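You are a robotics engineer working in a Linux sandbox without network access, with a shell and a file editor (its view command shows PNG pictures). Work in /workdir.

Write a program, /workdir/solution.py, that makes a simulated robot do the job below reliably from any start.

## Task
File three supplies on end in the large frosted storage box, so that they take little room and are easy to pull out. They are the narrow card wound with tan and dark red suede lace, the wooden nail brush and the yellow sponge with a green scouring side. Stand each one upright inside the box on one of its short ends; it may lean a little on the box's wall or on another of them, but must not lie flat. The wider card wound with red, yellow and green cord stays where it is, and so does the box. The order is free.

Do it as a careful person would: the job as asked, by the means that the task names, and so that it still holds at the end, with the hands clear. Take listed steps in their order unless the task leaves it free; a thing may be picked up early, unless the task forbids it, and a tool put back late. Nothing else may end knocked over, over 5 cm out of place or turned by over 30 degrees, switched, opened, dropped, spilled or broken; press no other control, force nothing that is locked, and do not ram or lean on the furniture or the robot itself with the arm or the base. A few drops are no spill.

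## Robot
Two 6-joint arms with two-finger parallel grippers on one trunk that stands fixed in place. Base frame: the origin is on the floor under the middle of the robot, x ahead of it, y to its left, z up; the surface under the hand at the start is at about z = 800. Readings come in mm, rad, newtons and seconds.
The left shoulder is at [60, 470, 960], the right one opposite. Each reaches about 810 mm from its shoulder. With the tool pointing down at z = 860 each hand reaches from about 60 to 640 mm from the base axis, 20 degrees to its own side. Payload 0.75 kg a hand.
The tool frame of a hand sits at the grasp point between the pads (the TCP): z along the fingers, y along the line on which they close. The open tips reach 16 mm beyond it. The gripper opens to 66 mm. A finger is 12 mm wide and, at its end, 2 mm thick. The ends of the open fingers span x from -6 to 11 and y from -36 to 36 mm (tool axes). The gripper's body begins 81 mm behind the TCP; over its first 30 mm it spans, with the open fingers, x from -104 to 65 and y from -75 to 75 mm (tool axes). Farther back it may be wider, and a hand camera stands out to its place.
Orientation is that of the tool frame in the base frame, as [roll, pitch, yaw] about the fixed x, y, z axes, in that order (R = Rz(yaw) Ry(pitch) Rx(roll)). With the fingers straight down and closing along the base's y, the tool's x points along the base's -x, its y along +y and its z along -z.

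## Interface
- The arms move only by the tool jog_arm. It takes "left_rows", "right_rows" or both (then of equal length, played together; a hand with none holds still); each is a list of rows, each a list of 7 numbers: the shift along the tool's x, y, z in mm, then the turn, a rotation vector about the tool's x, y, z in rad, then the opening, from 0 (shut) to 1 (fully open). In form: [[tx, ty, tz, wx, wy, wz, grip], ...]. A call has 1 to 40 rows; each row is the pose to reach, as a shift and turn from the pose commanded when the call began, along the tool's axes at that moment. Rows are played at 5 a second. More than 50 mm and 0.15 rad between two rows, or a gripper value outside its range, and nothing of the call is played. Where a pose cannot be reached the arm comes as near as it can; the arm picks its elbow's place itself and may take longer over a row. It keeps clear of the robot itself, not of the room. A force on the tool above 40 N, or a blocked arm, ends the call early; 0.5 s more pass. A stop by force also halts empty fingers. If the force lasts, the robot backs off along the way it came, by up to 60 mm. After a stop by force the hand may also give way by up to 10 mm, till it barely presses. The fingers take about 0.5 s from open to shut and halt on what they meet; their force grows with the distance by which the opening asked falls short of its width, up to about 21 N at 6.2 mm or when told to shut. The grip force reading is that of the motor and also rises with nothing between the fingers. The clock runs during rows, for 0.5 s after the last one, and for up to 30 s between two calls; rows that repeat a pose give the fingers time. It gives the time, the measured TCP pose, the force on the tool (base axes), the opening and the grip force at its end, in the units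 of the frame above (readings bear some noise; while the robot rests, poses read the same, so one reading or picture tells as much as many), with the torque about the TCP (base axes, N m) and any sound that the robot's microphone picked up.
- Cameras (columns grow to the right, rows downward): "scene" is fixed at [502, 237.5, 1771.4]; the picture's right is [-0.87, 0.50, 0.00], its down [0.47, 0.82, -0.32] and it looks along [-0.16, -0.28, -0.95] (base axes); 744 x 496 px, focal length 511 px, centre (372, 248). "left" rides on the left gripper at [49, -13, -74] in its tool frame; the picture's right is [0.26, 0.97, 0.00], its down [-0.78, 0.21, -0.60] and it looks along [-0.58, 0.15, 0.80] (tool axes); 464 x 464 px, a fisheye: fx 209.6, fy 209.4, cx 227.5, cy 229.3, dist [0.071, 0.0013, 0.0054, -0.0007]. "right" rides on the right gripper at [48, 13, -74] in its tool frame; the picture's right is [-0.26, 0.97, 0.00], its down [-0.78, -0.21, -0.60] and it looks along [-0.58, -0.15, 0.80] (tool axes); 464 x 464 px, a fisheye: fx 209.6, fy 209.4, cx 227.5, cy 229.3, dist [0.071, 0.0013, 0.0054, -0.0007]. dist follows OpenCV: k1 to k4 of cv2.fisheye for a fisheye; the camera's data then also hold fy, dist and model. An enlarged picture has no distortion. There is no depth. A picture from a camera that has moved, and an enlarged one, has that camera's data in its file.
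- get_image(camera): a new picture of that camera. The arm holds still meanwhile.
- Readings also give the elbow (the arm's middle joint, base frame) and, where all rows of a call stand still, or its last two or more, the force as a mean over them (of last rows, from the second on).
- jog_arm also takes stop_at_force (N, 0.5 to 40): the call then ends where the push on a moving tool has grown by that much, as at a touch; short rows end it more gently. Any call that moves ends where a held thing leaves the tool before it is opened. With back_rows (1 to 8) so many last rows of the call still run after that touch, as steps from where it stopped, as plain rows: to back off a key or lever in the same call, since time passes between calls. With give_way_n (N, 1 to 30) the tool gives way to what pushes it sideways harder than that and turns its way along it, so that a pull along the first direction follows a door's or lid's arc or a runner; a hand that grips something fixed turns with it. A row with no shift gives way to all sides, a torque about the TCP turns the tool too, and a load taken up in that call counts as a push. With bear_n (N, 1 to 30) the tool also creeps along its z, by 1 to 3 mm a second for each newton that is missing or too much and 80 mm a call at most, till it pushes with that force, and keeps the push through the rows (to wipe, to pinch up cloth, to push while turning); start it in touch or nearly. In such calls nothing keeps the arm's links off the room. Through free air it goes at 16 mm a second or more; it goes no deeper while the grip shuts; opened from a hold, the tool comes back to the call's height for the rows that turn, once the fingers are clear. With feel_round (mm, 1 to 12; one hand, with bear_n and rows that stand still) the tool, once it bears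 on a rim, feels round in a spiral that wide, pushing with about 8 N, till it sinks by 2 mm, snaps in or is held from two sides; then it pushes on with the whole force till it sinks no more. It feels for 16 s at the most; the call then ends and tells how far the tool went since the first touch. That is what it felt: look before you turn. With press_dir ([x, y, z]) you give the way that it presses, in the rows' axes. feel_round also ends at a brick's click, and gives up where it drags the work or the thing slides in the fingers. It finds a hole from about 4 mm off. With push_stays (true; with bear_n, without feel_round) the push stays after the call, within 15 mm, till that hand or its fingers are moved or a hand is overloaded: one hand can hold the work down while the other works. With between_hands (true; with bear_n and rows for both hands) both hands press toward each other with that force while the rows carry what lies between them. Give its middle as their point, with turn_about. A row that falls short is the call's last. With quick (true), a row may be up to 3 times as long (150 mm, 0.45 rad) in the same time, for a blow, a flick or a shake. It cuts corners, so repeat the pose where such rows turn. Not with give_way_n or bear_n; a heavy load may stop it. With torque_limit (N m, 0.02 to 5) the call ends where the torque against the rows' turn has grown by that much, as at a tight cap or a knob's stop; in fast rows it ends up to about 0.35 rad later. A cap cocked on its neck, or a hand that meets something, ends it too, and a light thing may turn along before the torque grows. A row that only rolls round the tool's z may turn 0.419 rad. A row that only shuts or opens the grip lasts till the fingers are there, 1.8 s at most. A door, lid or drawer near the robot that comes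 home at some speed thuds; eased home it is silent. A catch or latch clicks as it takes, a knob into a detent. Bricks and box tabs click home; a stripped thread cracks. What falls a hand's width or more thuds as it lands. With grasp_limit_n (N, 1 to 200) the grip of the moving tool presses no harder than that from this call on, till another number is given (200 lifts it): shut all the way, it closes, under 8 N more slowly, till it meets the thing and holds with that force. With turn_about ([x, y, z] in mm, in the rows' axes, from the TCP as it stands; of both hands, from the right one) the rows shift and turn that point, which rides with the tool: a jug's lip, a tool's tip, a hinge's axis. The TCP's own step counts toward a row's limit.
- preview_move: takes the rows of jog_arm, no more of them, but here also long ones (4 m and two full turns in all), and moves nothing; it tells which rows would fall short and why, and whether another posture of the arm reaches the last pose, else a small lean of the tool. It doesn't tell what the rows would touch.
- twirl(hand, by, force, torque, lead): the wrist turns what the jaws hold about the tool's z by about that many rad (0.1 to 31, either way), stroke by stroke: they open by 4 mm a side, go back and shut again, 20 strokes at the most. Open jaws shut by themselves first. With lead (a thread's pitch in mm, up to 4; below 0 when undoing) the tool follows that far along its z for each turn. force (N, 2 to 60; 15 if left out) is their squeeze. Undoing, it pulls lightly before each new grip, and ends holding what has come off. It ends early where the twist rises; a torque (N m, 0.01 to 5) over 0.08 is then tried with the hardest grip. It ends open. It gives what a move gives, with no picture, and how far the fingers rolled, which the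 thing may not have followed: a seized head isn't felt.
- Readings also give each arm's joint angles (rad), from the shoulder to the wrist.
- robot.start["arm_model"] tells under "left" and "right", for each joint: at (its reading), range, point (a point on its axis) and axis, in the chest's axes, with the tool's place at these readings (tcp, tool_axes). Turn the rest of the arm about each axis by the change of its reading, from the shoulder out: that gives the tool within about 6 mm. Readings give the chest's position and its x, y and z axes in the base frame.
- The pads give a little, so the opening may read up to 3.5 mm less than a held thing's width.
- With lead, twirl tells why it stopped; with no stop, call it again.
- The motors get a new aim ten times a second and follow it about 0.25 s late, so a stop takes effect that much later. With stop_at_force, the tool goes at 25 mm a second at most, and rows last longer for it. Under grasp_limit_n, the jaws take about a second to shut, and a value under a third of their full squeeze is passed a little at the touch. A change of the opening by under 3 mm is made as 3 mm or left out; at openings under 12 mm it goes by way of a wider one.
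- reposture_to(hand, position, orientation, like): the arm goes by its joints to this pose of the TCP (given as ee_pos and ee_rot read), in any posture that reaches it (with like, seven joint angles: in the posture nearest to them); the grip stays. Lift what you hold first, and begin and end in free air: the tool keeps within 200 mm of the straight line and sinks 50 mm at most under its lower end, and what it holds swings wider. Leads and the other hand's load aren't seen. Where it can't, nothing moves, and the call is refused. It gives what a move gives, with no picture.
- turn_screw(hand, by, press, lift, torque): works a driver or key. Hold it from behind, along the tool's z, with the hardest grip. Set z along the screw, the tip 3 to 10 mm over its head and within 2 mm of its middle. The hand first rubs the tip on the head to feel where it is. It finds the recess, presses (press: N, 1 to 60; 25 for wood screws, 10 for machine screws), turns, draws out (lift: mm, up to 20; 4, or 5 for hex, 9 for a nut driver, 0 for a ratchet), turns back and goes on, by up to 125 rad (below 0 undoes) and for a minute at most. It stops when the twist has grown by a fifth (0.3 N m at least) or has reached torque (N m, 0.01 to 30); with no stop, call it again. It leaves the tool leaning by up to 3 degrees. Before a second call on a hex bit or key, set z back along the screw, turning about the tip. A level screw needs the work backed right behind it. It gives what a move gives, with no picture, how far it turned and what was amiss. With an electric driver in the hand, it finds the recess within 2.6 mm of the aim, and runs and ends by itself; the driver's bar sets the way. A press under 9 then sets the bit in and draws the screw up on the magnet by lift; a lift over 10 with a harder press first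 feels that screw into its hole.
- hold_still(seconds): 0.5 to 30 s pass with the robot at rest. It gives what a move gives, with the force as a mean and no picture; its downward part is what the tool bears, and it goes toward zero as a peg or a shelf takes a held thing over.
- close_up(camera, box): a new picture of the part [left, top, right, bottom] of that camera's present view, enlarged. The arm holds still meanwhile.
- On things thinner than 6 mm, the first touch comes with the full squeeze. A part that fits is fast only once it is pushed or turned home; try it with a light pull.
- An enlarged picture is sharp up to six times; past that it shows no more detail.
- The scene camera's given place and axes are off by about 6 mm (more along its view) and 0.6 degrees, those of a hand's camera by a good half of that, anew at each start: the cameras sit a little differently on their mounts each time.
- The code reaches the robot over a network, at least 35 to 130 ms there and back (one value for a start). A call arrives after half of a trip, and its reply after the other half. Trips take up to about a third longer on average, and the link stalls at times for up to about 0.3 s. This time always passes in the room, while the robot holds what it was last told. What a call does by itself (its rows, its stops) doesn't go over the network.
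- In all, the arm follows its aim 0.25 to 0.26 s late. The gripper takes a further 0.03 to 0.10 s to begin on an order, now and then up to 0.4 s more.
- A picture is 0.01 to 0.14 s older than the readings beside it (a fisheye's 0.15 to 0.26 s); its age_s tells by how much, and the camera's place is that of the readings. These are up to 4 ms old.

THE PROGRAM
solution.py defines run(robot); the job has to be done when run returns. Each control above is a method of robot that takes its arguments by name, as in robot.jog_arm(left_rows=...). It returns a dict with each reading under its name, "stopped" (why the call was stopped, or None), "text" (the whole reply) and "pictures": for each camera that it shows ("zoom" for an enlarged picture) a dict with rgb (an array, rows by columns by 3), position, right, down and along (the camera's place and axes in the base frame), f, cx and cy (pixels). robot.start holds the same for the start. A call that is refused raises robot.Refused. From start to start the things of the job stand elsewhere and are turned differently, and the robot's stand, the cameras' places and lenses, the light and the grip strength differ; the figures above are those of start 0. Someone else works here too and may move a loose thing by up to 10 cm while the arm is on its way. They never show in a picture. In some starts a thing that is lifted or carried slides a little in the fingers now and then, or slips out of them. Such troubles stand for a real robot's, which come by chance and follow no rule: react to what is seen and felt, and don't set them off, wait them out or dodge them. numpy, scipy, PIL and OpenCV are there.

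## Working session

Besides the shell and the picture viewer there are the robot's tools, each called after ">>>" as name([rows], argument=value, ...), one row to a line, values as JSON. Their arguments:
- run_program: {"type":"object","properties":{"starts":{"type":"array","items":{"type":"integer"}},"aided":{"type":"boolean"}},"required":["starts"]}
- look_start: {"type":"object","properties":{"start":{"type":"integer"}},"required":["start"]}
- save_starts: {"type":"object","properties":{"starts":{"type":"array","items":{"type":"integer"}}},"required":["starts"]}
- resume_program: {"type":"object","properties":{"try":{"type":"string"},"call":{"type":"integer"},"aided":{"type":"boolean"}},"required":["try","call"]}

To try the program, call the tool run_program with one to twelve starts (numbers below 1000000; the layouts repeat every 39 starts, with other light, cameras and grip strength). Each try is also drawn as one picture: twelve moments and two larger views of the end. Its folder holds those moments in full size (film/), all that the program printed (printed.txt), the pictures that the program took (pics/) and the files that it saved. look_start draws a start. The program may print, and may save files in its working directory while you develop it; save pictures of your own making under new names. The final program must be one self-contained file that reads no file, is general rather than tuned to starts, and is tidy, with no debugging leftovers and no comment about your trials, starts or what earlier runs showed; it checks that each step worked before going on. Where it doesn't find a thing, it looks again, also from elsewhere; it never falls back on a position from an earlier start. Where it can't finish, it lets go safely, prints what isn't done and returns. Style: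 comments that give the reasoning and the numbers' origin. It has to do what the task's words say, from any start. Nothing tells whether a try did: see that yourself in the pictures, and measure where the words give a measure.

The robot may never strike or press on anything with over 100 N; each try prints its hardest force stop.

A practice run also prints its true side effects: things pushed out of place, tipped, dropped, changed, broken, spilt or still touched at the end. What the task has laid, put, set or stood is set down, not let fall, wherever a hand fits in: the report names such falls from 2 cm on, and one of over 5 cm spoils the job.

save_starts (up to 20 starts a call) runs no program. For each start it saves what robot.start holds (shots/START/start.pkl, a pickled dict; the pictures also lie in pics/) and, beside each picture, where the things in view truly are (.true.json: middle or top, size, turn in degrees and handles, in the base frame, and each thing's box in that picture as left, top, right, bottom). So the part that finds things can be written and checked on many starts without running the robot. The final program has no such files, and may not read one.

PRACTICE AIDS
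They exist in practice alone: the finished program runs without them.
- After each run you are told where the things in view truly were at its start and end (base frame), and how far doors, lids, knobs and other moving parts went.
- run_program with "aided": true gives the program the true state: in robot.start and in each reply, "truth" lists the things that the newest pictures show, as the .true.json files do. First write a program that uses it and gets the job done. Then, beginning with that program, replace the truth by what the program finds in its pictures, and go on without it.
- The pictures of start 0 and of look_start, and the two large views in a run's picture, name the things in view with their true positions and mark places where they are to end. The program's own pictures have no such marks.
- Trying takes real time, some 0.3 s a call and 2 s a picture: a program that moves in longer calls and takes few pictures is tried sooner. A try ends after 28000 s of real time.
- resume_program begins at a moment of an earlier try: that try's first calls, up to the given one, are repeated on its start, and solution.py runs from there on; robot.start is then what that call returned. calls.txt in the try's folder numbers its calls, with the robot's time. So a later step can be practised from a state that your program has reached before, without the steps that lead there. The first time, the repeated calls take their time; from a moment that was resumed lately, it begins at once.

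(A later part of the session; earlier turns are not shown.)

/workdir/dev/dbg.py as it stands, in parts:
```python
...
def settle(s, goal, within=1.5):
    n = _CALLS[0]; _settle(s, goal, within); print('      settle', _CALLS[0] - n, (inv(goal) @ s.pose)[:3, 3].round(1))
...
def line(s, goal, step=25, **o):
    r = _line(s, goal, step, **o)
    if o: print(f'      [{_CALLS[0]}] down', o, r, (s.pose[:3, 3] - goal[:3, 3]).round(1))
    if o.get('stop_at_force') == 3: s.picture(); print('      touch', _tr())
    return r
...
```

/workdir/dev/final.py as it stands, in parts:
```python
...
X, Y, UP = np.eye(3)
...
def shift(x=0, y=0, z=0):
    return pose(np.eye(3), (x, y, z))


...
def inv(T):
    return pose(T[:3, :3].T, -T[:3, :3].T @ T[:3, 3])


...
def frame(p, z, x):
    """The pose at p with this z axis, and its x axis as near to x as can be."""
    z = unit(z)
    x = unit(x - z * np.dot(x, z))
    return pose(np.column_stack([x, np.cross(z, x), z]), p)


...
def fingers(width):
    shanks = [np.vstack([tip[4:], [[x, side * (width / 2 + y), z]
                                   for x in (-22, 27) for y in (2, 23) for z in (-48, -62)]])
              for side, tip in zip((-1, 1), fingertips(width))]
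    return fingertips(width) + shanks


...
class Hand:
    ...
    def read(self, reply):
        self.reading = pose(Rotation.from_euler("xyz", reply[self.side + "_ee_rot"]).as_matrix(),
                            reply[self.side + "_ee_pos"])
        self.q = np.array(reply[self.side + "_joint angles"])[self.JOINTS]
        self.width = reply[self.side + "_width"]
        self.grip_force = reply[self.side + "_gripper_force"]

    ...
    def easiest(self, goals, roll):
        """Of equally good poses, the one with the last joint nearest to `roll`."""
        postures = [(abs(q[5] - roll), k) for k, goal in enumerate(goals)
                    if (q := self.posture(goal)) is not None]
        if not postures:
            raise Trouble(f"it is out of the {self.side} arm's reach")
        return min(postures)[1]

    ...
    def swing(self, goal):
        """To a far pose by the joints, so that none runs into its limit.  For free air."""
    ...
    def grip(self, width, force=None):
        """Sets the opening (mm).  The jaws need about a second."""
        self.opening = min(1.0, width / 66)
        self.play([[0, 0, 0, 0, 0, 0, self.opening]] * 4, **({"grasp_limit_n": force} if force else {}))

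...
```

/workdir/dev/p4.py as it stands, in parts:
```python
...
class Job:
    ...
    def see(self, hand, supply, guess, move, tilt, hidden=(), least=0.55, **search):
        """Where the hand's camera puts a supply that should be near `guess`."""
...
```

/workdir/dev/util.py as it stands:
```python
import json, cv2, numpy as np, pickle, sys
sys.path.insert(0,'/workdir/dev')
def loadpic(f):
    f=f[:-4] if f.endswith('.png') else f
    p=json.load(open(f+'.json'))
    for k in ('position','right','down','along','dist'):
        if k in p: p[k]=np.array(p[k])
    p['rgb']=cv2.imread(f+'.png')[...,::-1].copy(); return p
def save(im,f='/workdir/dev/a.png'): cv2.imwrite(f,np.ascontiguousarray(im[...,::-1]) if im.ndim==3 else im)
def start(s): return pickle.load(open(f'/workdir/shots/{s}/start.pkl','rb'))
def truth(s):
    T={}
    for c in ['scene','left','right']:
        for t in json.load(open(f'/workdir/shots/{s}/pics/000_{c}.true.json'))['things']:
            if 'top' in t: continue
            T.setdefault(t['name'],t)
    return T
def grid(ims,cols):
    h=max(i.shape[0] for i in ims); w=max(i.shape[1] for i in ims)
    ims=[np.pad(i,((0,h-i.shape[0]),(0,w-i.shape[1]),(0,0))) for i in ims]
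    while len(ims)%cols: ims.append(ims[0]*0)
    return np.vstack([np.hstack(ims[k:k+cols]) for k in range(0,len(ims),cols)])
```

```bash
cd /workdir/dev; cat p2.py
```

```text
# ---------------------------------------------------------------- the things
# All shapes were measured on enlarged pictures.  A supply's x axis runs toward
# the end that will be on top, its z axis out of the face that lay uppermost.

def rectangle(x0, x1, y0, y1):
    return np.stack(np.meshgrid(np.arange(x0, x1 + 0.5), np.arange(y0, y1 + 0.5)), -1).reshape(-1, 2)


def surrounded(length, width, contrast, tolerance):
    """Tests of a plain block against the bench 5 to 13 mm outside it."""
    a, b = length / 2, width / 2
    return [((*sorted((0, s * (a - 5))), 5 - b, b - 5), band, contrast, tolerance)
            for s in (-1, 1)
            for band in ((*sorted((0, s * a)), b + 5, b + 13), (*sorted((0, s * a)), -b - 13, -b - 5),
                         (*sorted((s * (a + 5), s * (a + 13))), 3 - b, b - 3))]


class Rest:
    """One way for a supply to lie: its pose on the bench, how high it then is,
    and the height of the TCP and the thing's width for a grasp from above."""

    def __init__(self, lift, roll, height, grasp, width, pitch=0):
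        self.pose = shift(z=lift) @ turned(Y, pitch) @ turned(X, roll)
        self.height, self.grasp, self.width = height, grasp, width


# What each supply tells about itself:
#   solids    convex parts, for masks and outlines
#   tests     for spotting it: two rectangles (x0, x1, y0, y1), their usual
#             difference in LIGHT, ORANGE and GREEN, and the tolerance of that
#   rests     the ways it can lie, the usual one first
#   ends      x of its foot and of its top end
#   waist     x at which it is picked up, which leaves the top end free
#   pinch     where the right hand's TCP takes it, `across` that axis, and the
#             range of openings that shows it is held
#   squeeze   grip force, N
#   slot      its foot's distance from the box's end wall and from the box's
#             middle line, and its lean (degrees) at the moment of letting go

class Card:
    name = "suede lace card"
    plate = np.array([[x, y, z] for z in (-1, 1) for x, y in (
        (56.3, 25.5), (53.5, 28.9), (10, 28.8), (-47, 29.5), (-50.8, 26), (-56.4, -25),
        (-54, -28.3), (1.5, -27.3), (39, -25.8), (44.5, -23.5), (47.8, -17.5))])
    lace = np.array([[x + 0.1 * y, side * y0, z * k]
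                     for x, k in ((3, 0.7), (-12, 1), (-32, 1), (-45, 0.55)) for side in (-1, 1)
                     for y0, z in ((29.5, -4), (29.5, 6), (18, 13), (18, -10)) for y in [side * y0]])
    label = np.array([[37, 14.5, 1], [11, 14.5, 1], [8, -15.5, 1], [32, -15.5, 1]])
    solids = [plate, lace]
    # Its stripes in a row (dark red, tan, dark, label, dark) and the dark tab on
    # the bench.  The wider cord card has other stripes and lies on the white mat.
    tan, tag = (-28, -14, -22, 22), (14, 30, -11, 11)
    tests = [(tan, (-50, -36, -22, 22), (0.7, 0.05, 0.25), (0.35, 0.2, 0.15)),
             (tan, (-6, 6, -22, 22), (0.6, 0.1, 0), (0.3, 0.2, 0.15)),
             (tag, tan, (0.2, -0.4, -0.04), (0.3, 0.15, 0.15)),
             (tag, (39, 48, -18, 20), (0.6, -0.07, 0), (0.3, 0.2, 0.15)),
             ((10, 45, 18, 25), (10, 45, 33, 41), (-0.6, -0.25, -0.04), (0.35, 0.2, 0.15)),
             ((10, 45, -25, -18), (10, 45, -41, -33), (-0.6, -0.25, -0.04), (0.35, 0.2, 0.15))]
    symmetric = False
    # It rests on the lace, with the tab a little down.  It is picked up by the
    # lace and handed on by the tab's faces, so the card itself is never bowed.
    rests = [Rest(10, 0, 24, 20, 60, pitch=3.5), Rest(13, 180, 24, 21, 60, pitch=-3.5)]
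    ends, waist, squeeze = (-56, 52), -18, 12
    pinch, across, pinched = (48, 0, 0), UP, (0, 5)
    slot = (21, -40, 6.5)

    @classmethod
    def edges(cls, view, T):
        plate, lace = view.silhouette(cls.solids, T)
        found = [Edge(plate, DARK, 0.4), Edge(lace, DARK, 0.4, weight=0.25)]    # lace is ragged
        if unit(apply(inv(T), view.eye) - cls.label.mean(0))[2] > 0.2:
            found.append(Edge(view.loop(cls.label, T), LIGHT, 0.4, weight=0.3))
        return found


class Sponge:
    name = "sponge"
    solids = [np.vstack([rounded(93 - 2 * i, 64 - 2 * i, 8 - i, z)
                         for z, i in ((-16, 2), (-14, 0), (14, 0), (16, 2))])]
    tests = surrounded(93, 64, (-0.4, -0.3, 0.8), (1.5, 1.5, 0.35))
    symmetric = True
    rests = [Rest(16, 0, 32, 21, 64), Rest(32, 90, 64, 48, 32)]
    ends, waist, squeeze = (-46.5, 46.5), -12, 4    # 4 N dent it by some 6 mm
    pinch, across, pinched = (36, 0, 0), UP, (15, 35)
    slot = (72, -40, 0)

    @classmethod
    def edges(cls, view, T):
        return [Edge(view.silhouette(cls.solids, T)[0], GREEN, 0.15)]


class Brush:
    name = "nail brush"
    wood = np.vstack([rounded(95 - 2 * i, 36 - 2 * i, 12 - i, z)
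                      for z, i in ((-1, 1), (0, 0), (13.5, 0), (17, 3.5))])
    bristles = np.vstack([rounded(84, 27, 6, z) for z in (-17, -1)])
    solids = [wood, bristles]
    tests = surrounded(95, 36, (0.13, 0.15, 0.04), (0.3, 0.06, 0.05))
    symmetric = True
    rests = [Rest(17, 0, 34, 30, 36), Rest(17, 180, 34, 20, 36), Rest(18, 90, 36, 22, 34)]
    ends, waist, squeeze = (-47.5, 47.5), -15, 15
    pinch, across, pinched = (40, 0, 5), Y, (28, 39)
    slot = (31, 35, 7)

    @classmethod
    def edges(cls, view, T):
        return [Edge(view.silhouette([cls.wood], T)[0], ORANGE, 0.07)]


class Box:
    """Its x axis runs along it to the robot's left; its origin is on the bench."""
    name = "storage box"
    rim = rounded(332.4, 177.7, 17.3, 103.5)    # the middle of the rolled lip
    sole = rounded(318, 162.6, 11, 1.6)         # where the walls meet the floor
    end_wall, floor, height = -157.5, 3, 105    # inside, at the floor

    @classmethod
    def edges(cls, view, T):
        # It is see-through; the plastic is thickest, so palest, along these two lines.
        return [Edge(view.loop(cls.rim, T, 5), PALE, 0.05, ridge=5),
                Edge(view.loop(cls.sole, T, 5), PALE, 0.04, weight=0.7, ridge=2.5)]

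    @staticmethod
    def outside(box, points):
        """How far points are outside the rim, seen from above (below 0: inside)."""
        return (np.abs(apply(inv(box), points)[..., :2]) - (169, 92)).max(-1)


def fingertips(width):
    """The last 30 mm of the two fingers, in the tool frame."""
    return [np.array([[x, side * (width / 2 + y), z]
                      for xs, ys, z in (((-1.7, 8), (-0.3, 1), 16), ((-9.6, 14.6), (1.3, 11.8), -14))
                      for x in xs for y in ys]) for side in (-1, 1)]


def fingers(width):
    shanks = [np.vstack([tip[4:], [[x, side * (width / 2 + y), z]
                                   for x in (-22, 27) for y in (2, 23) for z in (-48, -62)]])
              for side, tip in zip((-1, 1), fingertips(width))]
    return fingertips(width) + shanks


# ---------------------------------------------------------------- searching the bench

CELL = 3.5    # mm per cell of the plan; about one and a half pixels of the scene camera


def plan(view, weights, height):
    """A field as seen from straight above at that height, and where it is known."""
    x, y = np.meshgrid(np.arange(*BENCH[:2], CELL), np.arange(*BENCH[2:], CELL))
    uv = view.project(np.stack([x, y, np.full_like(x, BENCH_Z + height)], -1))
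    return sample(view.field(weights), uv), sample(view.seen, uv)


def mean_under(image, points, yaw):
    """For each cell, the mean under these points when turned by yaw about it."""
    cells = np.int32((points @ rot(UP * yaw)[:2, :2].T / CELL).round())
    half = np.abs(cells).max()
    stencil = np.zeros((2 * half + 1,) * 2, np.float32)
    np.add.at(stencil, (cells[:, 1] + half, cells[:, 0] + half), 1 / len(cells))
    return cv2.filter2D(image, -1, stencil)


def best_places(scores, yaws, count):
    """Poses on the bench with the highest scores, at least 45 mm apart."""
    scores = np.array(scores)
    best, places = scores.max(0), []
    for _ in range(count):
        row, column = map(int, np.unravel_index(best.argmax(), best.shape))
        places.append(pose(rot(UP * yaws[scores[:, row, column].argmax()]),
                           (BENCH[0] + CELL * column, BENCH[2] + CELL * row, BENCH_Z)))
        cv2.circle(best, (column, row), int(45 / CELL), -9, -1)
    return places


def spot_supply(view, supply, count):
    colours, seen = plan(view, np.array([LIGHT, ORANGE, GREEN]).T, 0.7 * supply.rests[0].height)
    yaws = np.radians(np.arange(0, 180 if supply.symmetric else 360, 12))
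    areas = {area for test in supply.tests for area in test[:2]}
    scores = []
    for yaw in yaws:
        mean = {area: mean_under(colours, rectangle(*area), yaw) for area in areas}
        scores.append(seen * sum(
            np.exp(-0.5 * (((mean[a] - mean[b] - np.float32(usual)) / np.float32(tolerance)) ** 2).sum(-1))
            for a, b, usual, tolerance in supply.tests))
    return best_places(scores, yaws, count)


def spot_box(view, count):
    pale, seen = plan(view, PALE, Box.height)
    lines = seen * np.tanh(cv2.morphologyEx(pale, cv2.MORPH_TOPHAT, np.ones((5, 5), np.uint8)) / 0.05)
    rim, ways = (part[:, :2] for part in along(Box.rim, 1))
    aside = 10 * ways[:, ::-1] * [1, -1] / np.linalg.norm(ways, axis=1, keepdims=True)
    flanks = np.vstack([rim + aside, rim - aside])    # a rim is a line with none 10 mm beside it
    yaws = np.radians(np.arange(0, 180, 2.5))
    return best_places([mean_under(lines, rim, yaw) - mean_under(lines, flanks, yaw) for yaw in yaws],
                       yaws, count)


def spot_changes(view, earlier, count):
    """Where the bench looks different now: this shows a fallen thing, whichever way up."""
    weights = np.array([LIGHT / 0.4, ORANGE / 0.12, GREEN / 0.2]).T    # each by its least telling change
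    now, seen = plan(view, weights, 20)
    change = now - plan(earlier, weights, 20)[0]
    change = np.linalg.norm(change - np.median(change, (0, 1)), axis=-1)
    return best_places([cv2.GaussianBlur(seen * np.tanh(change) ** 2, (0, 0), 16 / CELL)], [0.0], count)
```

```bash
cd /workdir/dev; cat p3.py
```

```text
# ---------------------------------------------------------------- one arm

class Hand:
    """One arm with its gripper and camera.

    Moves are planned in the joints, because that is where the friction is: a
    joint rests up to BAND short of its aim, to either side of a steady sag.
    Aiming past the goal by that much brings the tool to about a millimetre.
    """
    JOINTS = [0, 1, 3, 4, 5, 6]    # the third of the seven readings never moves
    BAND = np.array([2.5, 16, 6, 3, 3, 3]) * 1e-3    # rad, measured by reversing each joint
    SAG = np.array([0, 22, 7, 0, 0, 0]) * 1e-3       # rad, a first guess; each move corrects it

    def __init__(self, robot, side):
        self.robot, self.side = robot, side
        self.sign = 1 if side == "left" else -1
        start = robot.start
        model = start["arm_model"][side]
        chest = pose(np.transpose(start["chest axes"]), start["chest position"])
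        self.zero, self.limits, points, axes = (
            np.array(model[key])[self.JOINTS] for key in ("at", "range", "point", "axis"))
        self.points, self.axes = apply(chest, points), [unit(chest[:3, :3] @ a) for a in axes]
        self.tool = chest @ frame(model["tcp"], model["tool_axes"][2], np.array(model["tool_axes"][0]))
        # The camera on the tool, as the task gives it; `calibrate` corrects it.
        self.mount = frame((48.5, -12.9 * self.sign, -73.9), (-0.577, 0.153 * self.sign, 0.802),
                           np.array([0.256 * self.sign, 0.967, 0]))
        self.calibrated = False
        # The turn from the tool as read to the tool as it is, once `level` has seen it.
        self.skew = None
        self.read(start)
        self.sag, self.aim, self.opening = self.SAG, self.q - self.SAG, 1.0

    def read(self, reply):
        self.reading = pose(Rotation.from_euler("xyz", reply[self.side + "_ee_rot"]).as_matrix(),
                            reply[self.side + "_ee_pos"])
        self.q = np.array(reply[self.side + "_joint angles"])[self.JOINTS]
        self.width = reply[self.side + "_width"]
        self.grip_force = reply[self.side + "_gripper_force"]

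    def skewed(self, T, sign):
        return T if self.skew is None else turn(sign * self.skew, T[:3, 3]) @ T

    @property
    def pose(self):
        return self.skewed(self.reading, 1)

    def level(self, seen, true):
        """Learns the skew from a thing that was `seen` so and is truly turned as `true`.

        The readings err by degrees in turn but only by millimetres in place,
        so the correction is a turn about the TCP.  Gives the thing's pose anew.
        """
        self.skew = rotvec(true @ inv(seen))
        return turn(self.skew, self.reading[:3, 3]) @ seen

    # -- kinematics

    def forward(self, q):
        """The tool's pose and its Jacobian, with 1 rad counted as 200 mm."""
        T, points, axes = np.eye(4), [], []
        for point, axis, angle in zip(self.points, self.axes, q - self.zero):
            points.append(apply(T, point))
            axes.append(T[:3, :3] @ axis)
            T = T @ turn(axis * angle, point)
        T = T @ self.tool
        return T, np.hstack([np.cross(axes, T[:3, 3] - np.array(points)), 200 * np.array(axes)]).T

    def inverse(self, goal, q):
        """Joint angles near q for a pose as read, and by how much they miss it."""
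        for _ in range(60):
            T, J = self.forward(q)
            miss = np.r_[goal[:3, 3] - T[:3, 3], 200 * rotvec(goal @ inv(T))]
            if np.linalg.norm(miss) < 0.05:
                break
            step = np.linalg.solve(J.T @ J + 25 * np.eye(6), J.T @ miss)
            q = q + step * min(1, 0.4 / np.abs(step).max())
        return q, np.linalg.norm(miss)

    def posture(self, goal):
        """The elbow-up joint angles for a pose, or None if it is out of reach."""
        wrist = apply(goal, (0, 0, -200)) - self.points[1]    # the wrist is 200 mm behind the TCP
        heading = np.arctan2(wrist[1], wrist[0]) * self.axes[0][2]
        q, miss = self.inverse(self.skewed(goal, -1), np.array([heading, 0.2, 1.5, 0, 1.2, 0]))
        q[5] = (q[5] + np.pi) % (2 * np.pi) - np.pi
        return q if miss < 1 and (q == self.allowed(q))[:5].all() else None

    def allowed(self, q):
        # The last joint lacks 10 degrees of a full turn; a grasp can bear half of that.
        return np.clip(q, self.limits[:, 0] + 0.015, self.limits[:, 1] - 0.015)

    def easiest(self, goals, roll):
        """Of equally good poses, the one with the last joint nearest to `roll`."""
        postures = [(abs(q[5] - roll), k) for k, goal in enumerate(goals)
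                    if (q := self.posture(goal)) is not None]
        if not postures:
            raise Trouble(f"it is out of the {self.side} arm's reach")
        return min(postures)[1]

    # -- moving

    def play(self, rows, **options):
        """Sends rows; tells whether they were stopped."""
        reply = self.robot.jog_arm(**{self.side + "_rows": [[float(v) for v in row] for row in rows]},
                                   **options)
        self.read(reply)
        if reply["stopped"]:
            self.aim = self.q - self.sag
            if "as much as was asked" not in reply["stopped"]:
                raise Trouble(reply["stopped"])
        return bool(reply["stopped"])

    def follow(self, path, **options):
        """Goes through these joint angles; tells whether a touch ended it."""
        begin = last = self.q
        lag, aims = self.q - self.aim, []
        for q in map(self.allowed, path):
            moves = np.abs(q - last) > 0.0012    # less than that is noise in the readings
            lag = np.where(moves, self.sag - self.BAND * np.sign(q - last), lag)
            last = np.where(moves, q, last)
            aims.append(last - lag)
        aims.append(aims[-1])    # time for the arm to catch up
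        for k in range(0, len(aims), 40):
            back = inv(self.forward(self.aim)[0])
            steps = [back @ self.forward(aim)[0] for aim in aims[k:k + 40]]
            if self.play([[*T[:3, 3], *rotvec(T), self.opening] for T in steps], **options):
                return True
            self.aim = aims[k:k + 40][-1]
        # A joint that came in from one side rests at that edge of its band,
        # which tells its sag; the others only bound it.
        path = [begin, *path]
        way, run = np.sign(path[-1] - path[-2]), path[-1] - path[max(0, len(path) - 4)]
        at_edge = (run * way > 0.006) & (np.abs(self.q - begin) > 0.003)
        lag = self.q - self.aim
        self.sag = np.where(at_edge, lag + self.BAND * way,
                            np.clip(self.sag, lag - self.BAND, lag + self.BAND))
        return False

    def line(self, goal, step=25, **options):
        """Straight to a pose.  Rows are 25 mm and 0.09 rad at most, which
        leaves room under the row's limit for a joint to cross its band."""
        here, goal = self.reading, self.skewed(goal, -1)
        way, twist = goal[:3, 3] - here[:3, 3], rotvec(goal @ inv(here))
        count = int(max(np.linalg.norm(way) / step, np.linalg.norm(twist) / 0.09)) + 1
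        model_error = self.forward(self.q)[0] @ inv(here)
        path = [self.q]
        for share in np.arange(1, count + 1) / count:
            q, miss = self.inverse(model_error @ shift(*way * share) @ turn(twist * share, here[:3, 3]) @ here,
                                   path[-1])
            if miss > 5:
                raise Trouble(f"it is out of the {self.side} arm's reach")
            path.append(q)
        return self.follow(path[1:], **options)

    def settle(self, goal, within=1.5):
        """Corrects until the TCP is that near (mm; or along each tool axis).
        A small step scatters by about a millimetre, so a few may be needed."""
        for _ in range(6):
            if (np.abs(inv(goal) @ self.pose)[:3, 3] < within).all():
                break
            self.line(goal)

    def swing(self, goal):
        """To a far pose by the joints, so that none runs into its limit.  For free air."""
        q = self.posture(goal)
        if q is None:
            raise Trouble(f"it is out of the {self.side} arm's reach")
        fine = [self.forward(at)[0] for at in np.linspace(self.q, q, 31)]
        longest = np.max([apart(a, b) for a, b in zip(fine, fine[1:])], 0)
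        self.follow(list(np.linspace(self.q, q, int(30 * max(longest / (25, 5.2))) + 2)[1:]))

    def rise(self, height):
        if self.reading[2, 3] < height - 5:
            self.line(shift(z=height - self.reading[2, 3]) @ self.pose)

    def grip(self, width, force=None):
        """Sets the opening (mm).  The jaws need about a second."""
        self.opening = min(1.0, width / 66)
        self.play([[0, 0, 0, 0, 0, 0, self.opening]] * 4, **({"grasp_limit_n": force} if force else {}))

    # -- seeing

    def picture(self):
        return self.robot.get_image(camera=self.side)["pictures"][self.side]

    def look(self):
        view = View(self.picture(), self.pose @ self.mount)
        view.hide(fingers(self.width), self.pose)
        return view

    def calibrate(self):
        """The camera sits some millimetres off its given place.  Its picture of the
        open, empty fingertips against the light bench tells where it truly is."""
        if self.calibrated:
            return

        def edges(view, T):
            lines = view.silhouette(fingertips(self.width), T, 0.8)
            ends = [apply(inv(T), points)[:, 2] > -6 for points, _ in lines]
            return [Edge((points[end], ways[end]), DARK, 0.4) for (points, ways), end in zip(lines, ends)]

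        tool, support = fit(View(self.picture(), self.mount), edges, np.eye(4), 3.5, 0.3, slide=16)
        if support > 0.6:
            self.mount = inv(tool) @ self.mount
        self.calibrated = support > 0.8    # else something dark was behind them: try again elsewhere
```

```bash
cd /workdir/dev; cat p4.py; echo ------; cat dbg.py; echo ------; cat ov.py; cat mk.sh
```

```text
# ---------------------------------------------------------------- the job

# The card goes first because its sharp outline shows how the hands truly sit;
# the brush, wood against wood, relies on that.
SUPPLIES = (Card, Sponge, Brush)
TRAVEL = 1045    # TCP height at which a thing hanging 105 mm below clears those in the box


class Job:
    def __init__(self, robot):
        self.robot = robot
        self.left, self.right = Hand(robot, "left"), Hand(robot, "right")
        self.first_scene = None
        self.box = None        # as the scene camera places it
        self.lying = {}        # supply: (pose of the bench under it, its Rest)
        self.standing = {}     # supply: its pose in the box's frame
        self.link = None       # takes poses seen by the left hand to those seen by the right

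    # -- finding things

    def park(self, hand):
        """Out of the scene camera's way, beside the robot's own shoulder."""
        hand.rise(TRAVEL)
        hand.swing(frame((290, 640 * hand.sign, 1060), DOWN, np.array([-0.8, -0.6 * hand.sign, 0])))

    def enlarged(self, scene, place):
        """A close-up 480 mm wide: at 0.65 mm a pixel the shapes are true to a pixel or two."""
        middle = scene.project(place[:3, 3] + 20 * UP)
        size = np.array(scene.seen.shape[::-1])
        span = size * min(1, 480 * scene.picture["f"] / np.linalg.norm(place[:3, 3] - scene.eye) / size[0])
        corner = np.clip(middle - span / 2, 0, size - span)
        reply = self.robot.close_up(camera="scene", box=[int(v) for v in (*corner, *(corner + span))])
        return View(reply["pictures"]["zoom"])

    def hide_standing(self, view, box, but=None):
        for supply, place in self.standing.items():
            if supply is not but:
                view.hide(supply.solids, box @ place, 6)

    def identify(self, view, supply, place, rests, yaws):
        """The best fit of a supply lying near `place`: support, bench pose, Rest."""
        self.hide_standing(view, self.box)
        fits = []
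        for rest in rests:
            for yaw in yaws:
                found, support = fit(view, supply.edges, place @ turned(UP, yaw) @ rest.pose,
                                     (15, 15, 3), (0.5, 0.5, 10), slide=30, spin=12)
                fits.append((support, found @ inv(rest.pose), rest))
        return max(fits, key=lambda entry: entry[0])

    def survey(self):
        """Finds the box and all supplies that are not yet standing."""
        for hand in (self.left, self.right):
            self.park(hand)
        scene = View(self.robot.get_image(camera="scene")["pictures"]["scene"])
        self.first_scene = self.first_scene or scene
        best = (0, None)
        for place in spot_box(scene, 3):
            box, support = fit(self.enlarged(scene, place), Box.edges, place,
                               (12, 12, 2), (0.3, 0.3, 3), slide=20, spin=3)
            best = max(best, (support, box), key=lambda entry: entry[0])
            if support > 0.6:
                break
        if best[0] < 0.4:
            raise Trouble("the box is not to be seen")
        ahead = best[1][:3, 0] * np.sign(best[1][1, 0])
        self.box = frame((*best[1][:2, 3], BENCH_Z), UP, ahead)

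        self.hide_standing(scene, self.box)
        self.lying = {}
        for supply in SUPPLIES:
            if supply in self.standing:
                continue
            searches = [(place, supply.rests[:1], (-15, 15)) for place in spot_supply(scene, supply, 4)]
            if scene is not self.first_scene:
                searches += [(place, supply.rests, range(0, 180 if supply.symmetric else 360, 30))
                             for place in spot_changes(scene, self.first_scene, 4)]
            best = (0.55,)
            for place, rests, yaws in searches:
                found = self.identify(self.enlarged(scene, place), supply, place, rests, yaws)
                best = max(best, found, key=lambda entry: entry[0])
                if best[0] > 0.75:
                    break
            if len(best) > 1:
                self.lying[supply] = best[1:]

    def see(self, hand, supply, guess, move, tilt, hidden=(), least=0.55, **search):
        """Where the hand's camera puts a supply that should be near `guess`."""
        view = hand.look()
        for solids, place in hidden:
            view.hide(solids, place, 6)
        found, support = fit(view, supply.edges, guess, move, tilt, **search)
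        if support < least:
            raise Trouble(f"the {hand.side} hand does not see it where it should be")
        return found

    def see_box(self, guess, move, tilt, held=None, **search):
        view = self.right.look()
        light = view.field(LIGHT)
        view.seen[light < np.percentile(light, 80) - 1.3] = 0    # the black gripper has no colour to go by
        self.hide_standing(view, guess)
        if held:
            view.hide(held[0].solids, self.right.pose @ held[1], 8)
        found, support = fit(view, Box.edges, guess, move, tilt, pivot=self.right.pose[:3, 3], **search)
        if support < 0.35:
            raise Trouble("the right hand does not see the box where it should be")
        return found

    def overlook(self):
        """Brings the empty right hand over the box and gives the box's pose as it sees it."""
        right = self.right
        right.rise(TRAVEL)
        right.grip(66)
        right.swing(self.box @ frame((-40, -10, 260), DOWN, Y))
        right.calibrate()
        if right.skew is None:
            return right.level(self.see_box(self.box, 8, 4, slide=30, spin=8), self.box)
        return self.see_box(self.box, 8, 1.5, slide=24, spin=3)

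    # -- picking up

    def grasp_over_rim(self, supply, bench, rest):
        """The grasp, in the frame of the bench under the supply, tipped as little
        as lets the gripper's body (its size is from the task) pass over the rim."""
        body = np.array([[x, y, -81] for x in np.linspace(-104, 65, 12) for y in np.linspace(-75, 75, 11)])
        options = []
        for pitch in range(-12, 13, 3):
            for roll in range(-6, 7, 2):
                grasp = (frame((supply.waist, 0, rest.grasp + 0.5 * abs(roll)), DOWN, X)
                         @ turned(Y, pitch) @ turned(X, roll))
                points = apply(bench @ grasp, body)
                near = np.abs(Box.outside(self.box, points)) < 15
                depth = max(bench[2, 3] + Box.height + 4 - points[near, 2], default=0)
                options.append((10 * max(depth, 0) + abs(pitch) + 2 * abs(roll), grasp))
        return min(options, key=lambda entry: entry[0])[1]

    def pick(self, hand, supply):
        """Takes a lying supply from above; gives its pose in the tool's frame."""
        bench, rest = self.lying.pop(supply)
        # A supply with two like ends is taken whichever way spares the wrist;
        # 1.5 rad is where the left one has to be for handing over.
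        turns = (0, 180) if supply.symmetric else (0,)
        flip = turns[hand.easiest([bench @ turned(UP, a) @ frame((0, 0, 150), DOWN, X) for a in turns], 1.5)]
        bench = bench @ turned(UP, flip)
        grasp = self.grasp_over_rim(supply, bench, rest)
        clear = rest.height + 16 + 5 - grasp[2, 3]    # tips, 16 mm beyond the TCP, just over its top

        def look(move, tilt, **search):
            return self.see(hand, supply, bench @ rest.pose, move, (tilt, tilt, 4), **search) @ inv(rest.pose)

        hand.rise(TRAVEL)
        hand.grip(66)
        hand.swing(shift(z=TRAVEL - 30 - BENCH_Z - grasp[2, 3]) @ bench @ grasp)
        hand.line(shift(z=clear + 60) @ bench @ grasp)
        hand.calibrate()
        if hand.skew is None:
            bench = hand.level(look(8, 4, slide=36, spin=10, pivot=hand.pose[:3, 3]), bench)
        else:
            bench = look(8, 0.7, slide=36, spin=10)
        hand.grip(min(66, rest.width + 18))    # no wider than needed, for the neighbours' sake
        margin = np.clip((hand.width - rest.width) / 2 - 0.3, 0.7, 2)
        for _ in range(3):
            above = shift(z=clear) @ bench @ grasp
            hand.line(above, 10)
            hand.settle(above, (3, margin, 3))
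            bench = look(4, 0.7, slide=14, spin=4)
            off = inv(shift(z=clear) @ bench @ grasp) @ hand.pose
            if abs(off[1, 3]) < margin + 0.3 and abs(off[0, 3]) < 5:
                break
        goal = pose(hand.pose[:3, :3], (bench @ grasp)[:3, 3])
        hand.line(goal, 5, stop_at_force=25)    # the joints' friction alone reads up to 20 N
        if hand.pose[2, 3] > goal[2, 3] + 5:
            raise Trouble("the fingers met something on the way down")
        held = inv(hand.pose) @ bench @ rest.pose
        hand.grip(0, supply.squeeze)
        if not 0.7 * rest.width < hand.width < rest.width + 4:
            raise Trouble("the fingers did not close on its sides")
        hand.line(shift(z=50) @ hand.pose, 10)
        return inv(hand.pose) @ self.see(hand, supply, hand.pose @ held, 3, 2, slide=10, spin=4)

    # -- handing over

    def hand_over(self, supply, held):
        """Passes a supply from left to right; gives its pose in the right tool's frame."""
        left, right = self.left, self.right
        # Both tools point 45 degrees down at each other, where both arms reach well.
        offer = shift(380, 100, 960) @ turned(UP, -8) @ frame((0, 0, 0), (0, -1, -1), UP)
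        left.rise(TRAVEL - 60)
        left.swing(offer)
        left.settle(offer, 3)
        seen = self.see(left, supply, left.pose @ held, 3, 2, slide=10, spin=4)
        held = inv(left.pose) @ seen

        # The fingertips wait 10 mm short of the thing's top end.
        short = supply.ends[1] + 16 + 10
        if self.link is None:
            # The right camera looks at the same face as the left one.
            lookout = frame((short, 0, 0), -X, -held[2, :3])
            thing = seen
            right.swing(thing @ shift(50) @ lookout)
            for back, move, tilt, slide in ((30, 10, 5, 36), (0, 4, 3, 14), (0, 2, 2, 0)):
                right.line(thing @ shift(back) @ lookout, 10)
                thing = self.see(right, supply, thing, move, tilt, [(fingers(left.width), thing @ inv(held))],
                                 slide=slide, spin=2 * tilt)
            self.link = thing @ inv(seen)
        thing = self.link @ seen
        sides = (Y, -Y) if supply.across is UP else (UP,)    # where its camera goes; not on the bristles' side
        grasps = [frame(supply.pinch, -X, side) for side in sides]
        grasp = grasps[right.easiest([thing @ grasp for grasp in grasps], 0.7)]
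        ready = thing @ shift(short - supply.pinch[0]) @ grasp
        if apart(right.pose, ready)[0] > 30:
            right.swing(thing @ shift(50) @ inv(thing) @ ready)
        else:
            right.swing(ready)
        right.line(ready, 10)
        right.line(thing @ grasp, 6)
        right.settle(thing @ grasp, 2)
        right.grip(0, supply.squeeze)
        # Shut on nothing, the fingers read no width and under 4 N.
        if not supply.pinched[0] <= right.width <= supply.pinched[1] or right.width + right.grip_force < 6:
            raise Trouble("the right fingers missed it")

        left.grip(66)
        left.line(left.pose @ shift(z=-30), 6)
        seen = self.see(left, supply, seen, 4, 2, [(fingers(right.width), inv(self.link) @ right.pose)],
                        slide=14, spin=4)
        left.line(shift(y=110, z=70) @ left.pose)
        # The flat pads centre the thing and turn it square to themselves.
        held = inv(right.pose) @ self.link @ seen
        axis = held[:3, :3] @ supply.across
        held = turn(np.cross(axis, Y) * np.sign(axis[1])) @ held
        held[1, 3] = 0
        return held

    # -- standing it up

    def stand(self, supply, held):
        right = self.right
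        distance, aside, lean = supply.slot
        # Its face (the card's label, the brush's back) is toward the open box.
        upright = frame((Box.end_wall + distance, aside, Box.floor), X, UP)
        places = [upright @ turned(Y, -lean) @ turned(X, roll) @ shift(-supply.ends[0])
                  for roll in ((0, 180) if supply.across is UP else (0,))]
        place = places[right.easiest([self.box @ place @ inv(held) for place in places], 0.5)]
        tool = place @ inv(held)
        over = shift(z=TRAVEL - BENCH_Z - tool[2, 3])

        right.line(shift(y=-40, z=TRAVEL - right.pose[2, 3]) @ right.pose)
        right.swing(over @ self.box @ tool)
        box = self.see_box(self.box, 8, 1.5, (supply, held), slide=24, spin=3)
        right.line(over @ box @ tool)
        right.line(shift(z=30) @ box @ tool, 15)
        box = self.see_box(box, 3, 0.7, (supply, held), slide=8)
        right.line(shift(z=24) @ box @ tool, 5)
        right.settle(shift(z=24) @ box @ tool, (2, 1.2, 4) if supply.across is UP else (1.2, 2, 4))
        # A steady descent keeps the joints' friction steady, so 3 N can be felt.
        right.line(shift(z=12) @ box @ tool, 4)
        for _ in range(3):    # a stop well above the floor is believed only if it comes again
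            touched = right.line(shift(z=-7) @ box @ tool, 2, stop_at_force=3)
            if not touched or right.pose[2, 3] < (box @ tool)[2, 3] + 3:
                break

        # There is little room at the wall, so the fingers open only a little, and
        # follow the wall's way as they rise so that the thing tips toward it.
        right.grip(right.width + (7 if supply is Card else 16))
        toward_wall = -box[:3, 0] * (supply is Card)
        right.line(shift(*(10 * UP + 2 * toward_wall)) @ right.pose, 3)
        right.line(shift(*(12 * UP + 4 * toward_wall)) @ right.pose, 3)
        right.line(shift(z=20) @ right.pose, 6)
        self.standing[supply] = place

    def check_standing(self):
        """Looks into the box and forgets those that do not stand there."""
        box = self.overlook()
        for supply, place in list(self.standing.items()):
            view = self.right.look()
            self.hide_standing(view, box, but=supply)
            found, support = fit(view, supply.edges, box @ place, 5, 6, slide=12, spin=6,
                                 pivot=apply(box @ place, (supply.ends[0], 0, 0)))
            self.standing[supply] = inv(box) @ found

    def work(self):
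        self.survey()
        self.overlook()
        for supply in SUPPLIES:
            held = self.pick(self.left, supply)
            held = self.hand_over(supply, held)
            self.stand(supply, held)
            self.check_standing()


def run(robot):
    Job(robot).work()
------


# ======================= dev only
import pickle, sys, traceback, time
np.set_printoptions(suppress=True, linewidth=200)
_N = [0]; _CALLS = [0]; _TRUTH = {}; _JOB = []
def _tr():
    out = []
    for k, t in _TRUTH.items():
        if k == 'sponge':
            c = np.array(t['corners']); out.append(f"S{[int(v) for v in t['centre']]} top{t['top_z']:.0f}")
        else: out.append(f"{k[0].upper() if k[0]!='s' else 'C'}{[int(v) for v in t['centre']]} y{t['yaw']:.0f} t{t['tilt']}")
    _TRUTH.clear()
    return ' '.join(out).replace(', ', ',')
class _Robot:
    def __init__(s, r): s._r = r; s.start = r.start; s.Refused = r.Refused
    def __getattr__(s, k):
        def call(**kw):
            r = getattr(s._r, k)(**kw); _CALLS[0] += 1
            if k in ('get_image', 'close_up'):
                _TRUTH.clear()
                for t in r.get('truth') or []:
                    if t['name'] in ('sponge', 'nail brush', 'suede lace card', 'frosted storage box') and 'centre' in t: _TRUTH[t['name']] = t
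            elif r.get('stopped'): print(f'      [{_CALLS[0]}] STOP', r['stopped'][:110])
            if k == 'jog_arm':
                for line in r['text'].split('\n'):
                    if any(w in line for w in ('sound', 'thud', 'heard', 'short')): print(f'      [{_CALLS[0]}]', line[:160])
            return r
        return call
_fit = fit
def fit(view, edges, guess, move, tilt, **kw):
    T, sc = _fit(view, edges, guess, move, tilt, **kw)
    f = sys._getframe(1); names = []
    while f and len(names) < 2:
        if f.f_code.co_name not in ('see', 'look', 'see_box', 'wrapped'): names.append(f.f_code.co_name)
        f = f.f_back
    who = getattr(edges, '__self__', None); who = who.__name__ if who else 'tips'
    if names[0] == 'identify': return T, sc
    _N[0] += 1
    pickle.dump(dict(pic=view.picture, camera=view.camera, seen=view.seen, who=who, guess=guess, T=T, sc=sc, args=(move, tilt), kw=kw, truth=dict(_TRUTH),
                     hands={h.side: (h.pose, h.width, h.mount) for h in (_JOB[0].left, _JOB[0].right)}), open(f'v{_N[0]:03d}_{names[0]}_{who}.pkl', 'wb'))
    print(f'   {_N[0]:2d} [{_CALLS[0]}] {names[0]} {who} {sc:.2f}', (T[:3, 3] - guess[:3, 3]).round(1), np.degrees(rotvec(T @ inv(guess))).round(1), _tr() if names[0] in ('check_standing',) and _TRUTH else '')
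    return T, sc
def _wrap(cls, name, after):
    old = getattr(cls, name)
    def wrapped(self, *a, **k):
        r = old(self, *a, **k); after(self, r, *a, **k); return r
    setattr(cls, name, wrapped)
def _ident(s, r, view, supply, place, rests, yaws):
    _N[0] += 1
    pickle.dump(dict(pic=view.picture, camera=view.camera, seen=view.seen, who=supply.__name__, guess=place, T=r[1] @ r[2].pose, sc=r[0], truth=dict(_TRUTH)), open(f'v{_N[0]:03d}_identify_{supply.__name__}.pkl', 'wb'))
    print(f'   {_N[0]:2d} identify {supply.__name__} {r[0]:.2f} rest {supply.rests.index(r[2])}', r[1][:3, 3].round(), round(np.degrees(rotvec(r[1])[2])))
_wrap(Job, 'identify', _ident)
_wrap(Job, 'survey', lambda s, r: pickle.dump(s.first_scene.picture, open('scene.pkl', 'wb')))
_wrap(Hand, 'grip', lambda s, r, w, force=None: w == 0 and print(f'      [{_CALLS[0]}] {s.side} shut', s.width, s.grip_force))
_wrap(Hand, 'level', lambda s, r, *a: print('      skew', s.side, np.degrees(s.skew).round(1)))
_settle = Hand.settle
def settle(s, goal, within=1.5):
    n = _CALLS[0]; _settle(s, goal, within); print('      settle', _CALLS[0] - n, (inv(goal) @ s.pose)[:3, 3].round(1))
Hand.settle = settle
def _held(tag):
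    def f(s, r, *a):
        print(f'  {tag} -> ', r[:3, 3].round(1), 'axis', r[:3, 0].round(3), r[:3, 2].round(3))
    return f
_wrap(Job, 'pick', _held('picked')); _wrap(Job, 'hand_over', _held('handed'))
_line = Hand.line
def line(s, goal, step=25, **o):
    r = _line(s, goal, step, **o)
    if o: print(f'      [{_CALLS[0]}] down', o, r, (s.pose[:3, 3] - goal[:3, 3]).round(1))
    if o.get('stop_at_force') == 3: s.picture(); print('      touch', _tr())
    return r
Hand.line = line
def run(robot):
    sys.stdout = open('out.txt', 'w', buffering=1)
    job = Job(_Robot(robot)); _JOB.append(job)
    try: job.work()
    except Exception: traceback.print_exc(file=sys.stdout)
------
from util import *
import glob,os
exec(open('/workdir/dev/final.py').read())
def load(f):
    e=pickle.load(open(f,'rb')); v=View(e['pic'],e['camera']); v.seen=e['seen']; return e,v
def draw(v,edges,T,im,k,col=(255,0,255)):
    for c in edges(v,T):
        if len(c.points):
            uv=v.project(c.points)
            for (a,b),ok in zip(uv,sample(v.seen,uv)): cv2.circle(im,(int(round((a+.5)*k-.5)),int(round((b+.5)*k-.5))),1,col if ok else (0,255,255),-1)
def over(f,size,T=None):
    e,v=load(f); T=e['T'] if T is None else T; k=2
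    im=cv2.resize(v.picture['rgb'],None,fx=k,fy=k,interpolation=cv2.INTER_CUBIC)
    if e['who']!='tips':
        S=globals()[e['who']]; draw(v,S.edges,T,im,k); uv=np.vstack([v.project(c.points) for c in S.edges(v,T)])*k
        uv=np.clip(uv,0,im.shape[1::-1]); c=(uv.max(0)+uv.min(0))/2; h=max((uv.max(0)-uv.min(0)).max()*0.62,size/2)
        im=cv2.getRectSubPix(im,(int(2*h),)*2,tuple(map(float,c)))
    im=cv2.resize(im,(size,size),interpolation=cv2.INTER_AREA); cv2.putText(im,f.split('/')[-2].split('start')[1]+' '+os.path.basename(f)[1:-4]+f" {e['sc']:.2f}",(4,16),0,0.5,(0,0,255),2); return im
if __name__=='__main__':
    cols=int(sys.argv[2]); size=int(sys.argv[3])
    save(grid([over(f,size) for run in sorted(glob.glob(f'/workdir/runs/{sys.argv[1]}*')) for a in sys.argv[4:] for f in sorted(glob.glob(f'{run}/v{int(a):03d}_*.pkl' if a.isdigit() else f'{run}/v*_{a}*.pkl'))],cols))
cd /workdir/dev; cat p1.py p2.py p3.py p4.py > final.py; cat final.py dbg.py $1 > ../solution.py; python3 -m py_compile ../solution.py
```

```bash
cd /workdir/dev; python3 - <<'E'
s=open('p4.py').read()
s=s.replace("hidden=(), least=0.55,","hidden=(), least=0.4,")
open('p4.py','w').write(s)
E
sh mk.sh
```

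```text
(no output)
```

>>> run_program(starts=[0], aided=true)

```text
start 0: the program ran to its end; ended at 67 s after 34 calls; force stops 0; side effects: suede card is still touched; picture: runs/014_start0/film.png
truly, at the start (base frame, mm): suede lace card middle [365.0, 87.0, 812.0], turned 13.0 degrees; frosted storage box top [412.0, -172.0, 803.0], turned 95.0 degrees; nail brush middle [451.0, 150.0, 817.0], turned -100.0 degrees; sponge middle [451.0, 285.0, 816.0]; frosted storage box middle [412.0, -172.0, 852.0], turned 95.0 degrees; polishing cloth middle [618.0, 60.0, 813.0], its own corners [[680.0, 45.0, 811.0], [662.0, 106.0, 815.0], [549.0, 93.0, 811.0], [571.0, 11.0, 811.0]], 46% lying open; rouge cloth middle [624.0, 65.0, 813.0], its own corners [[689.0, 52.0, 813.0], [670.0, 106.0, 813.0], [561.0, 77.0, 814.0], [575.0, 22.0, 813.0]], 100% lying open; clear cord bag middle [701.0, -52.0, 822.0]
truly, at the end (base frame, mm): suede lace card middle [382.0, 89.0, 981.0], turned 170.0 degrees; frosted storage box top [412.0, -172.0, 803.0], turned 95.0 degrees; nail brush middle [451.0, 150.0, 817.0], turned -100.0 degrees; sponge middle [451.0, 285.0, 816.0]; polishing cloth middle [618.0, 60.0, 813.0], its own corners [[680.0, 45.0, 811.0], [662.0, 106.0, 815.0], [549.0, 93.0, 811.0], [571.0, 11.0, 811.0]], 46% lying open; frosted storage box middle [412.0, -172.0, 852.0], turned 95.0 degrees; rouge cloth middle [624.0, 65.0, 813.0], its own corners [[689.0, 52.0, 813.0], [670.0, 106.0, 813.0], [561.0, 77.0, 814.0], [575.0, 22.0, 813.0]], 100% lying open; gold chain spool middle [724.0, 149.0, 834.0], turned -90.0 degrees; silver chain spool middle [731.0, 68.0, 829.0], turned -90.0 degrees; clear cord bag middle [701.0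, -52.0, 822.0]; leather cord card middle [730.0, -35.0, 817.0], turned -90.0 degrees; letter punch middle [815.0, 116.0, 836.0], turned -79.0 degrees
truly, parts that move: coil winder crank turns from 0 (shut) to 360 (open) degrees: 0 at the start, 0 to 0 on the way, 0 at the end; copper wire reel turns from 0 (shut) to 360 (open) degrees: 0 at the start, 0 to 0 on the way, 0 at the end
```

```bash
cd /workdir/dev; cat ../runs/014_start0/out.txt; python3 ov.py 014 4 380 hand_over
```

```text
    1 [4] survey Box 0.81 [ -2.4  -4.7 -12.4] [ 0.  -0.2  0. ] 
    2 identify Card 0.70 rest 0 [367.  82. 792.] 107
    3 identify Card 0.38 rest 0 [354. 120. 798.] -73
    4 identify Card 0.18 rest 0 [381. 114. 800.] -153
    5 identify Card 0.29 rest 0 [217. 174. 800.] -90
    6 identify Sponge 1.00 rest 0 [450. 278. 795.] 74
    7 identify Brush 0.80 rest 0 [450. 143. 792.] 81
    8 [13] calibrate tips 0.96 [-0.1 -3.   4.5] [ 0.2  0.  -0.1] 
    9 [14] overlook Box 0.71 [ 11.8 -12.7  -5.8] [-4.  -1.  -6.5] 
      skew right [4.  1.  6.5]
   10 [18] calibrate tips 0.97 [ 6.3 -0.  -7.7] [-0.2 -0.   0.3] 
   11 [19] pick Card 0.76 [6.3 7.  5.3] [ 2.5 -2.2 -5.6] 
      skew left [-2.5  2.2  5.6]
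      settle 0 [-0.7  1.1  0.1]
   12 [22] pick Card 0.77 [-0.5 -0.8  0.8] [-0.6 -0.  -0.8] 
      [23] down {'stop_at_force': 25} False [-0.7 -0.1  0.1]
      [24] left shut 59.2 12.4
   13 [26] pick Card 0.75 [0.3 1.  1.3] [-3.   0.5 -0.2] 
  picked ->  [19.8  1.3  6. ] axis [ 0.999  0.009 -0.036] [-0.036  0.031 -0.999]
      settle 0 [ 0.8 -0.2 -2.1]
   14 [29] hand_over Card 0.54 [-0.4 -0.  -0. ] [0.5 0.7 0.4] 
   15 [32] hand_over Card 0.43 [30.7 10.7 -3.2] [ 3.  -5.4 -2.6] 
   16 [34] hand_over Card 0.32 [ 0.9 -4.5  7.4] [-1.8 -0.1  3.5] 
Traceback (most recent call last):
  File "solution.py", line 1095, in run
    try: job.work()
         ~~~~~~~~^^
  File "solution.py", line 1013, in work
    held = self.hand_over(supply, held)
  File "solution.py", line 1066, in wrapped
    r = old(self, *a, **k); after(self, r, *a, **k); return r
  File "solution.py", line 929, in hand_over
    thing = self.see(right, supply, thing, move, tilt, [(fingers(left.width), thing @ inv(held))],
  File "solution.py", line 820, in see
    raise Trouble(f"the {hand.side} hand does not see it where it should be")
<run_path>.Trouble: the right hand does not see it where it should be
```

View /workdir/dev/a.png

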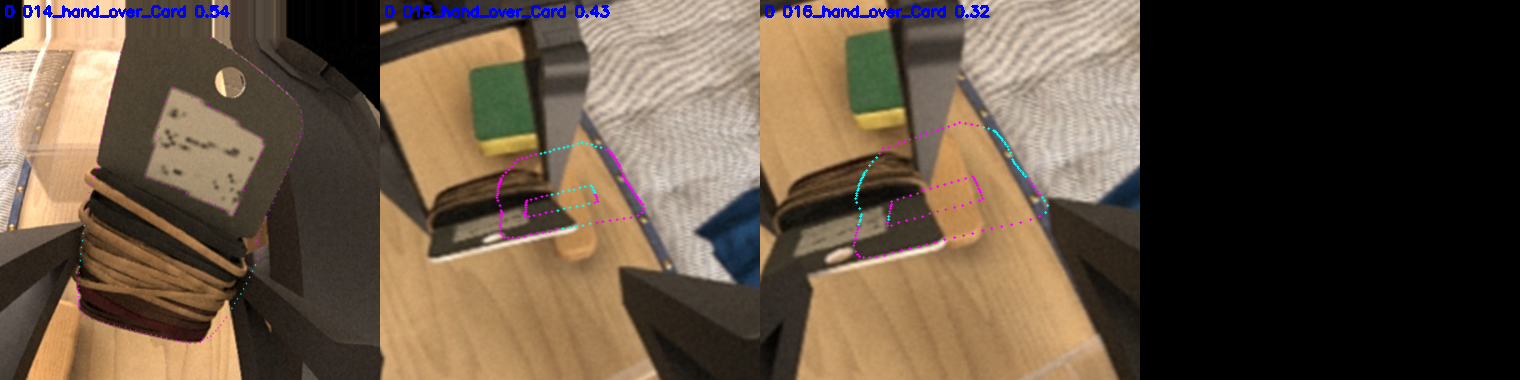

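```bash
cd /workdir/dev; python3 - <<'E'
s=open('p4.py').read()
a=s.index("        # The fingertips wait 10 mm short")
b=s.index("        right.grip(0, supply.squeeze)")
s=s[:a]+'''        short = supply.ends[1] + 16 + 20    # the fingertips wait 20 mm short of its top end
        if self.link is None:
            # Raised by 45 mm, the right camera sees the same face as the left one,
            # from 35 degrees above it and against the bench.
            lookout = frame((short, 0, 0), -X, -held[2, :3]) @ shift(45)
            thing = seen
            right.swing(thing @ shift(40) @ lookout)
            for move, tilt, slide in ((8, 3, 24), (3, 2, 8)):
                right.line(thing @ lookout, 10)
                thing = self.see(right, supply, thing, move, tilt, [(fingers(left.width), thing @ inv(held))],
                                 slide=slide, spin=2 * tilt)
            self.link = thing @ inv(seen)
        thing = self.link @ seen
        sides = (Y, -Y) if supply.across is UP else (UP,)    # where its camera goes; not on the bristles' side
        grasps = [frame(supply.pinch, -X, side) for side in sides]
        grasp = grasps[right.easiest([thing @ grasp for grasp in grasps], 0.7)]
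        right.swing(thing @ shift(short + 20 - supply.pinch[0]) @ grasp)
        right.line(thing @ shift(short - supply.pinch[0]) @ grasp, 10)
        right.line(thing @ grasp, 8)
        right.settle(thing @ grasp, 2)
'''+s[b:]
open('p4.py','w').write(s)
E
sh mk.sh
```

```text
(no output)
```

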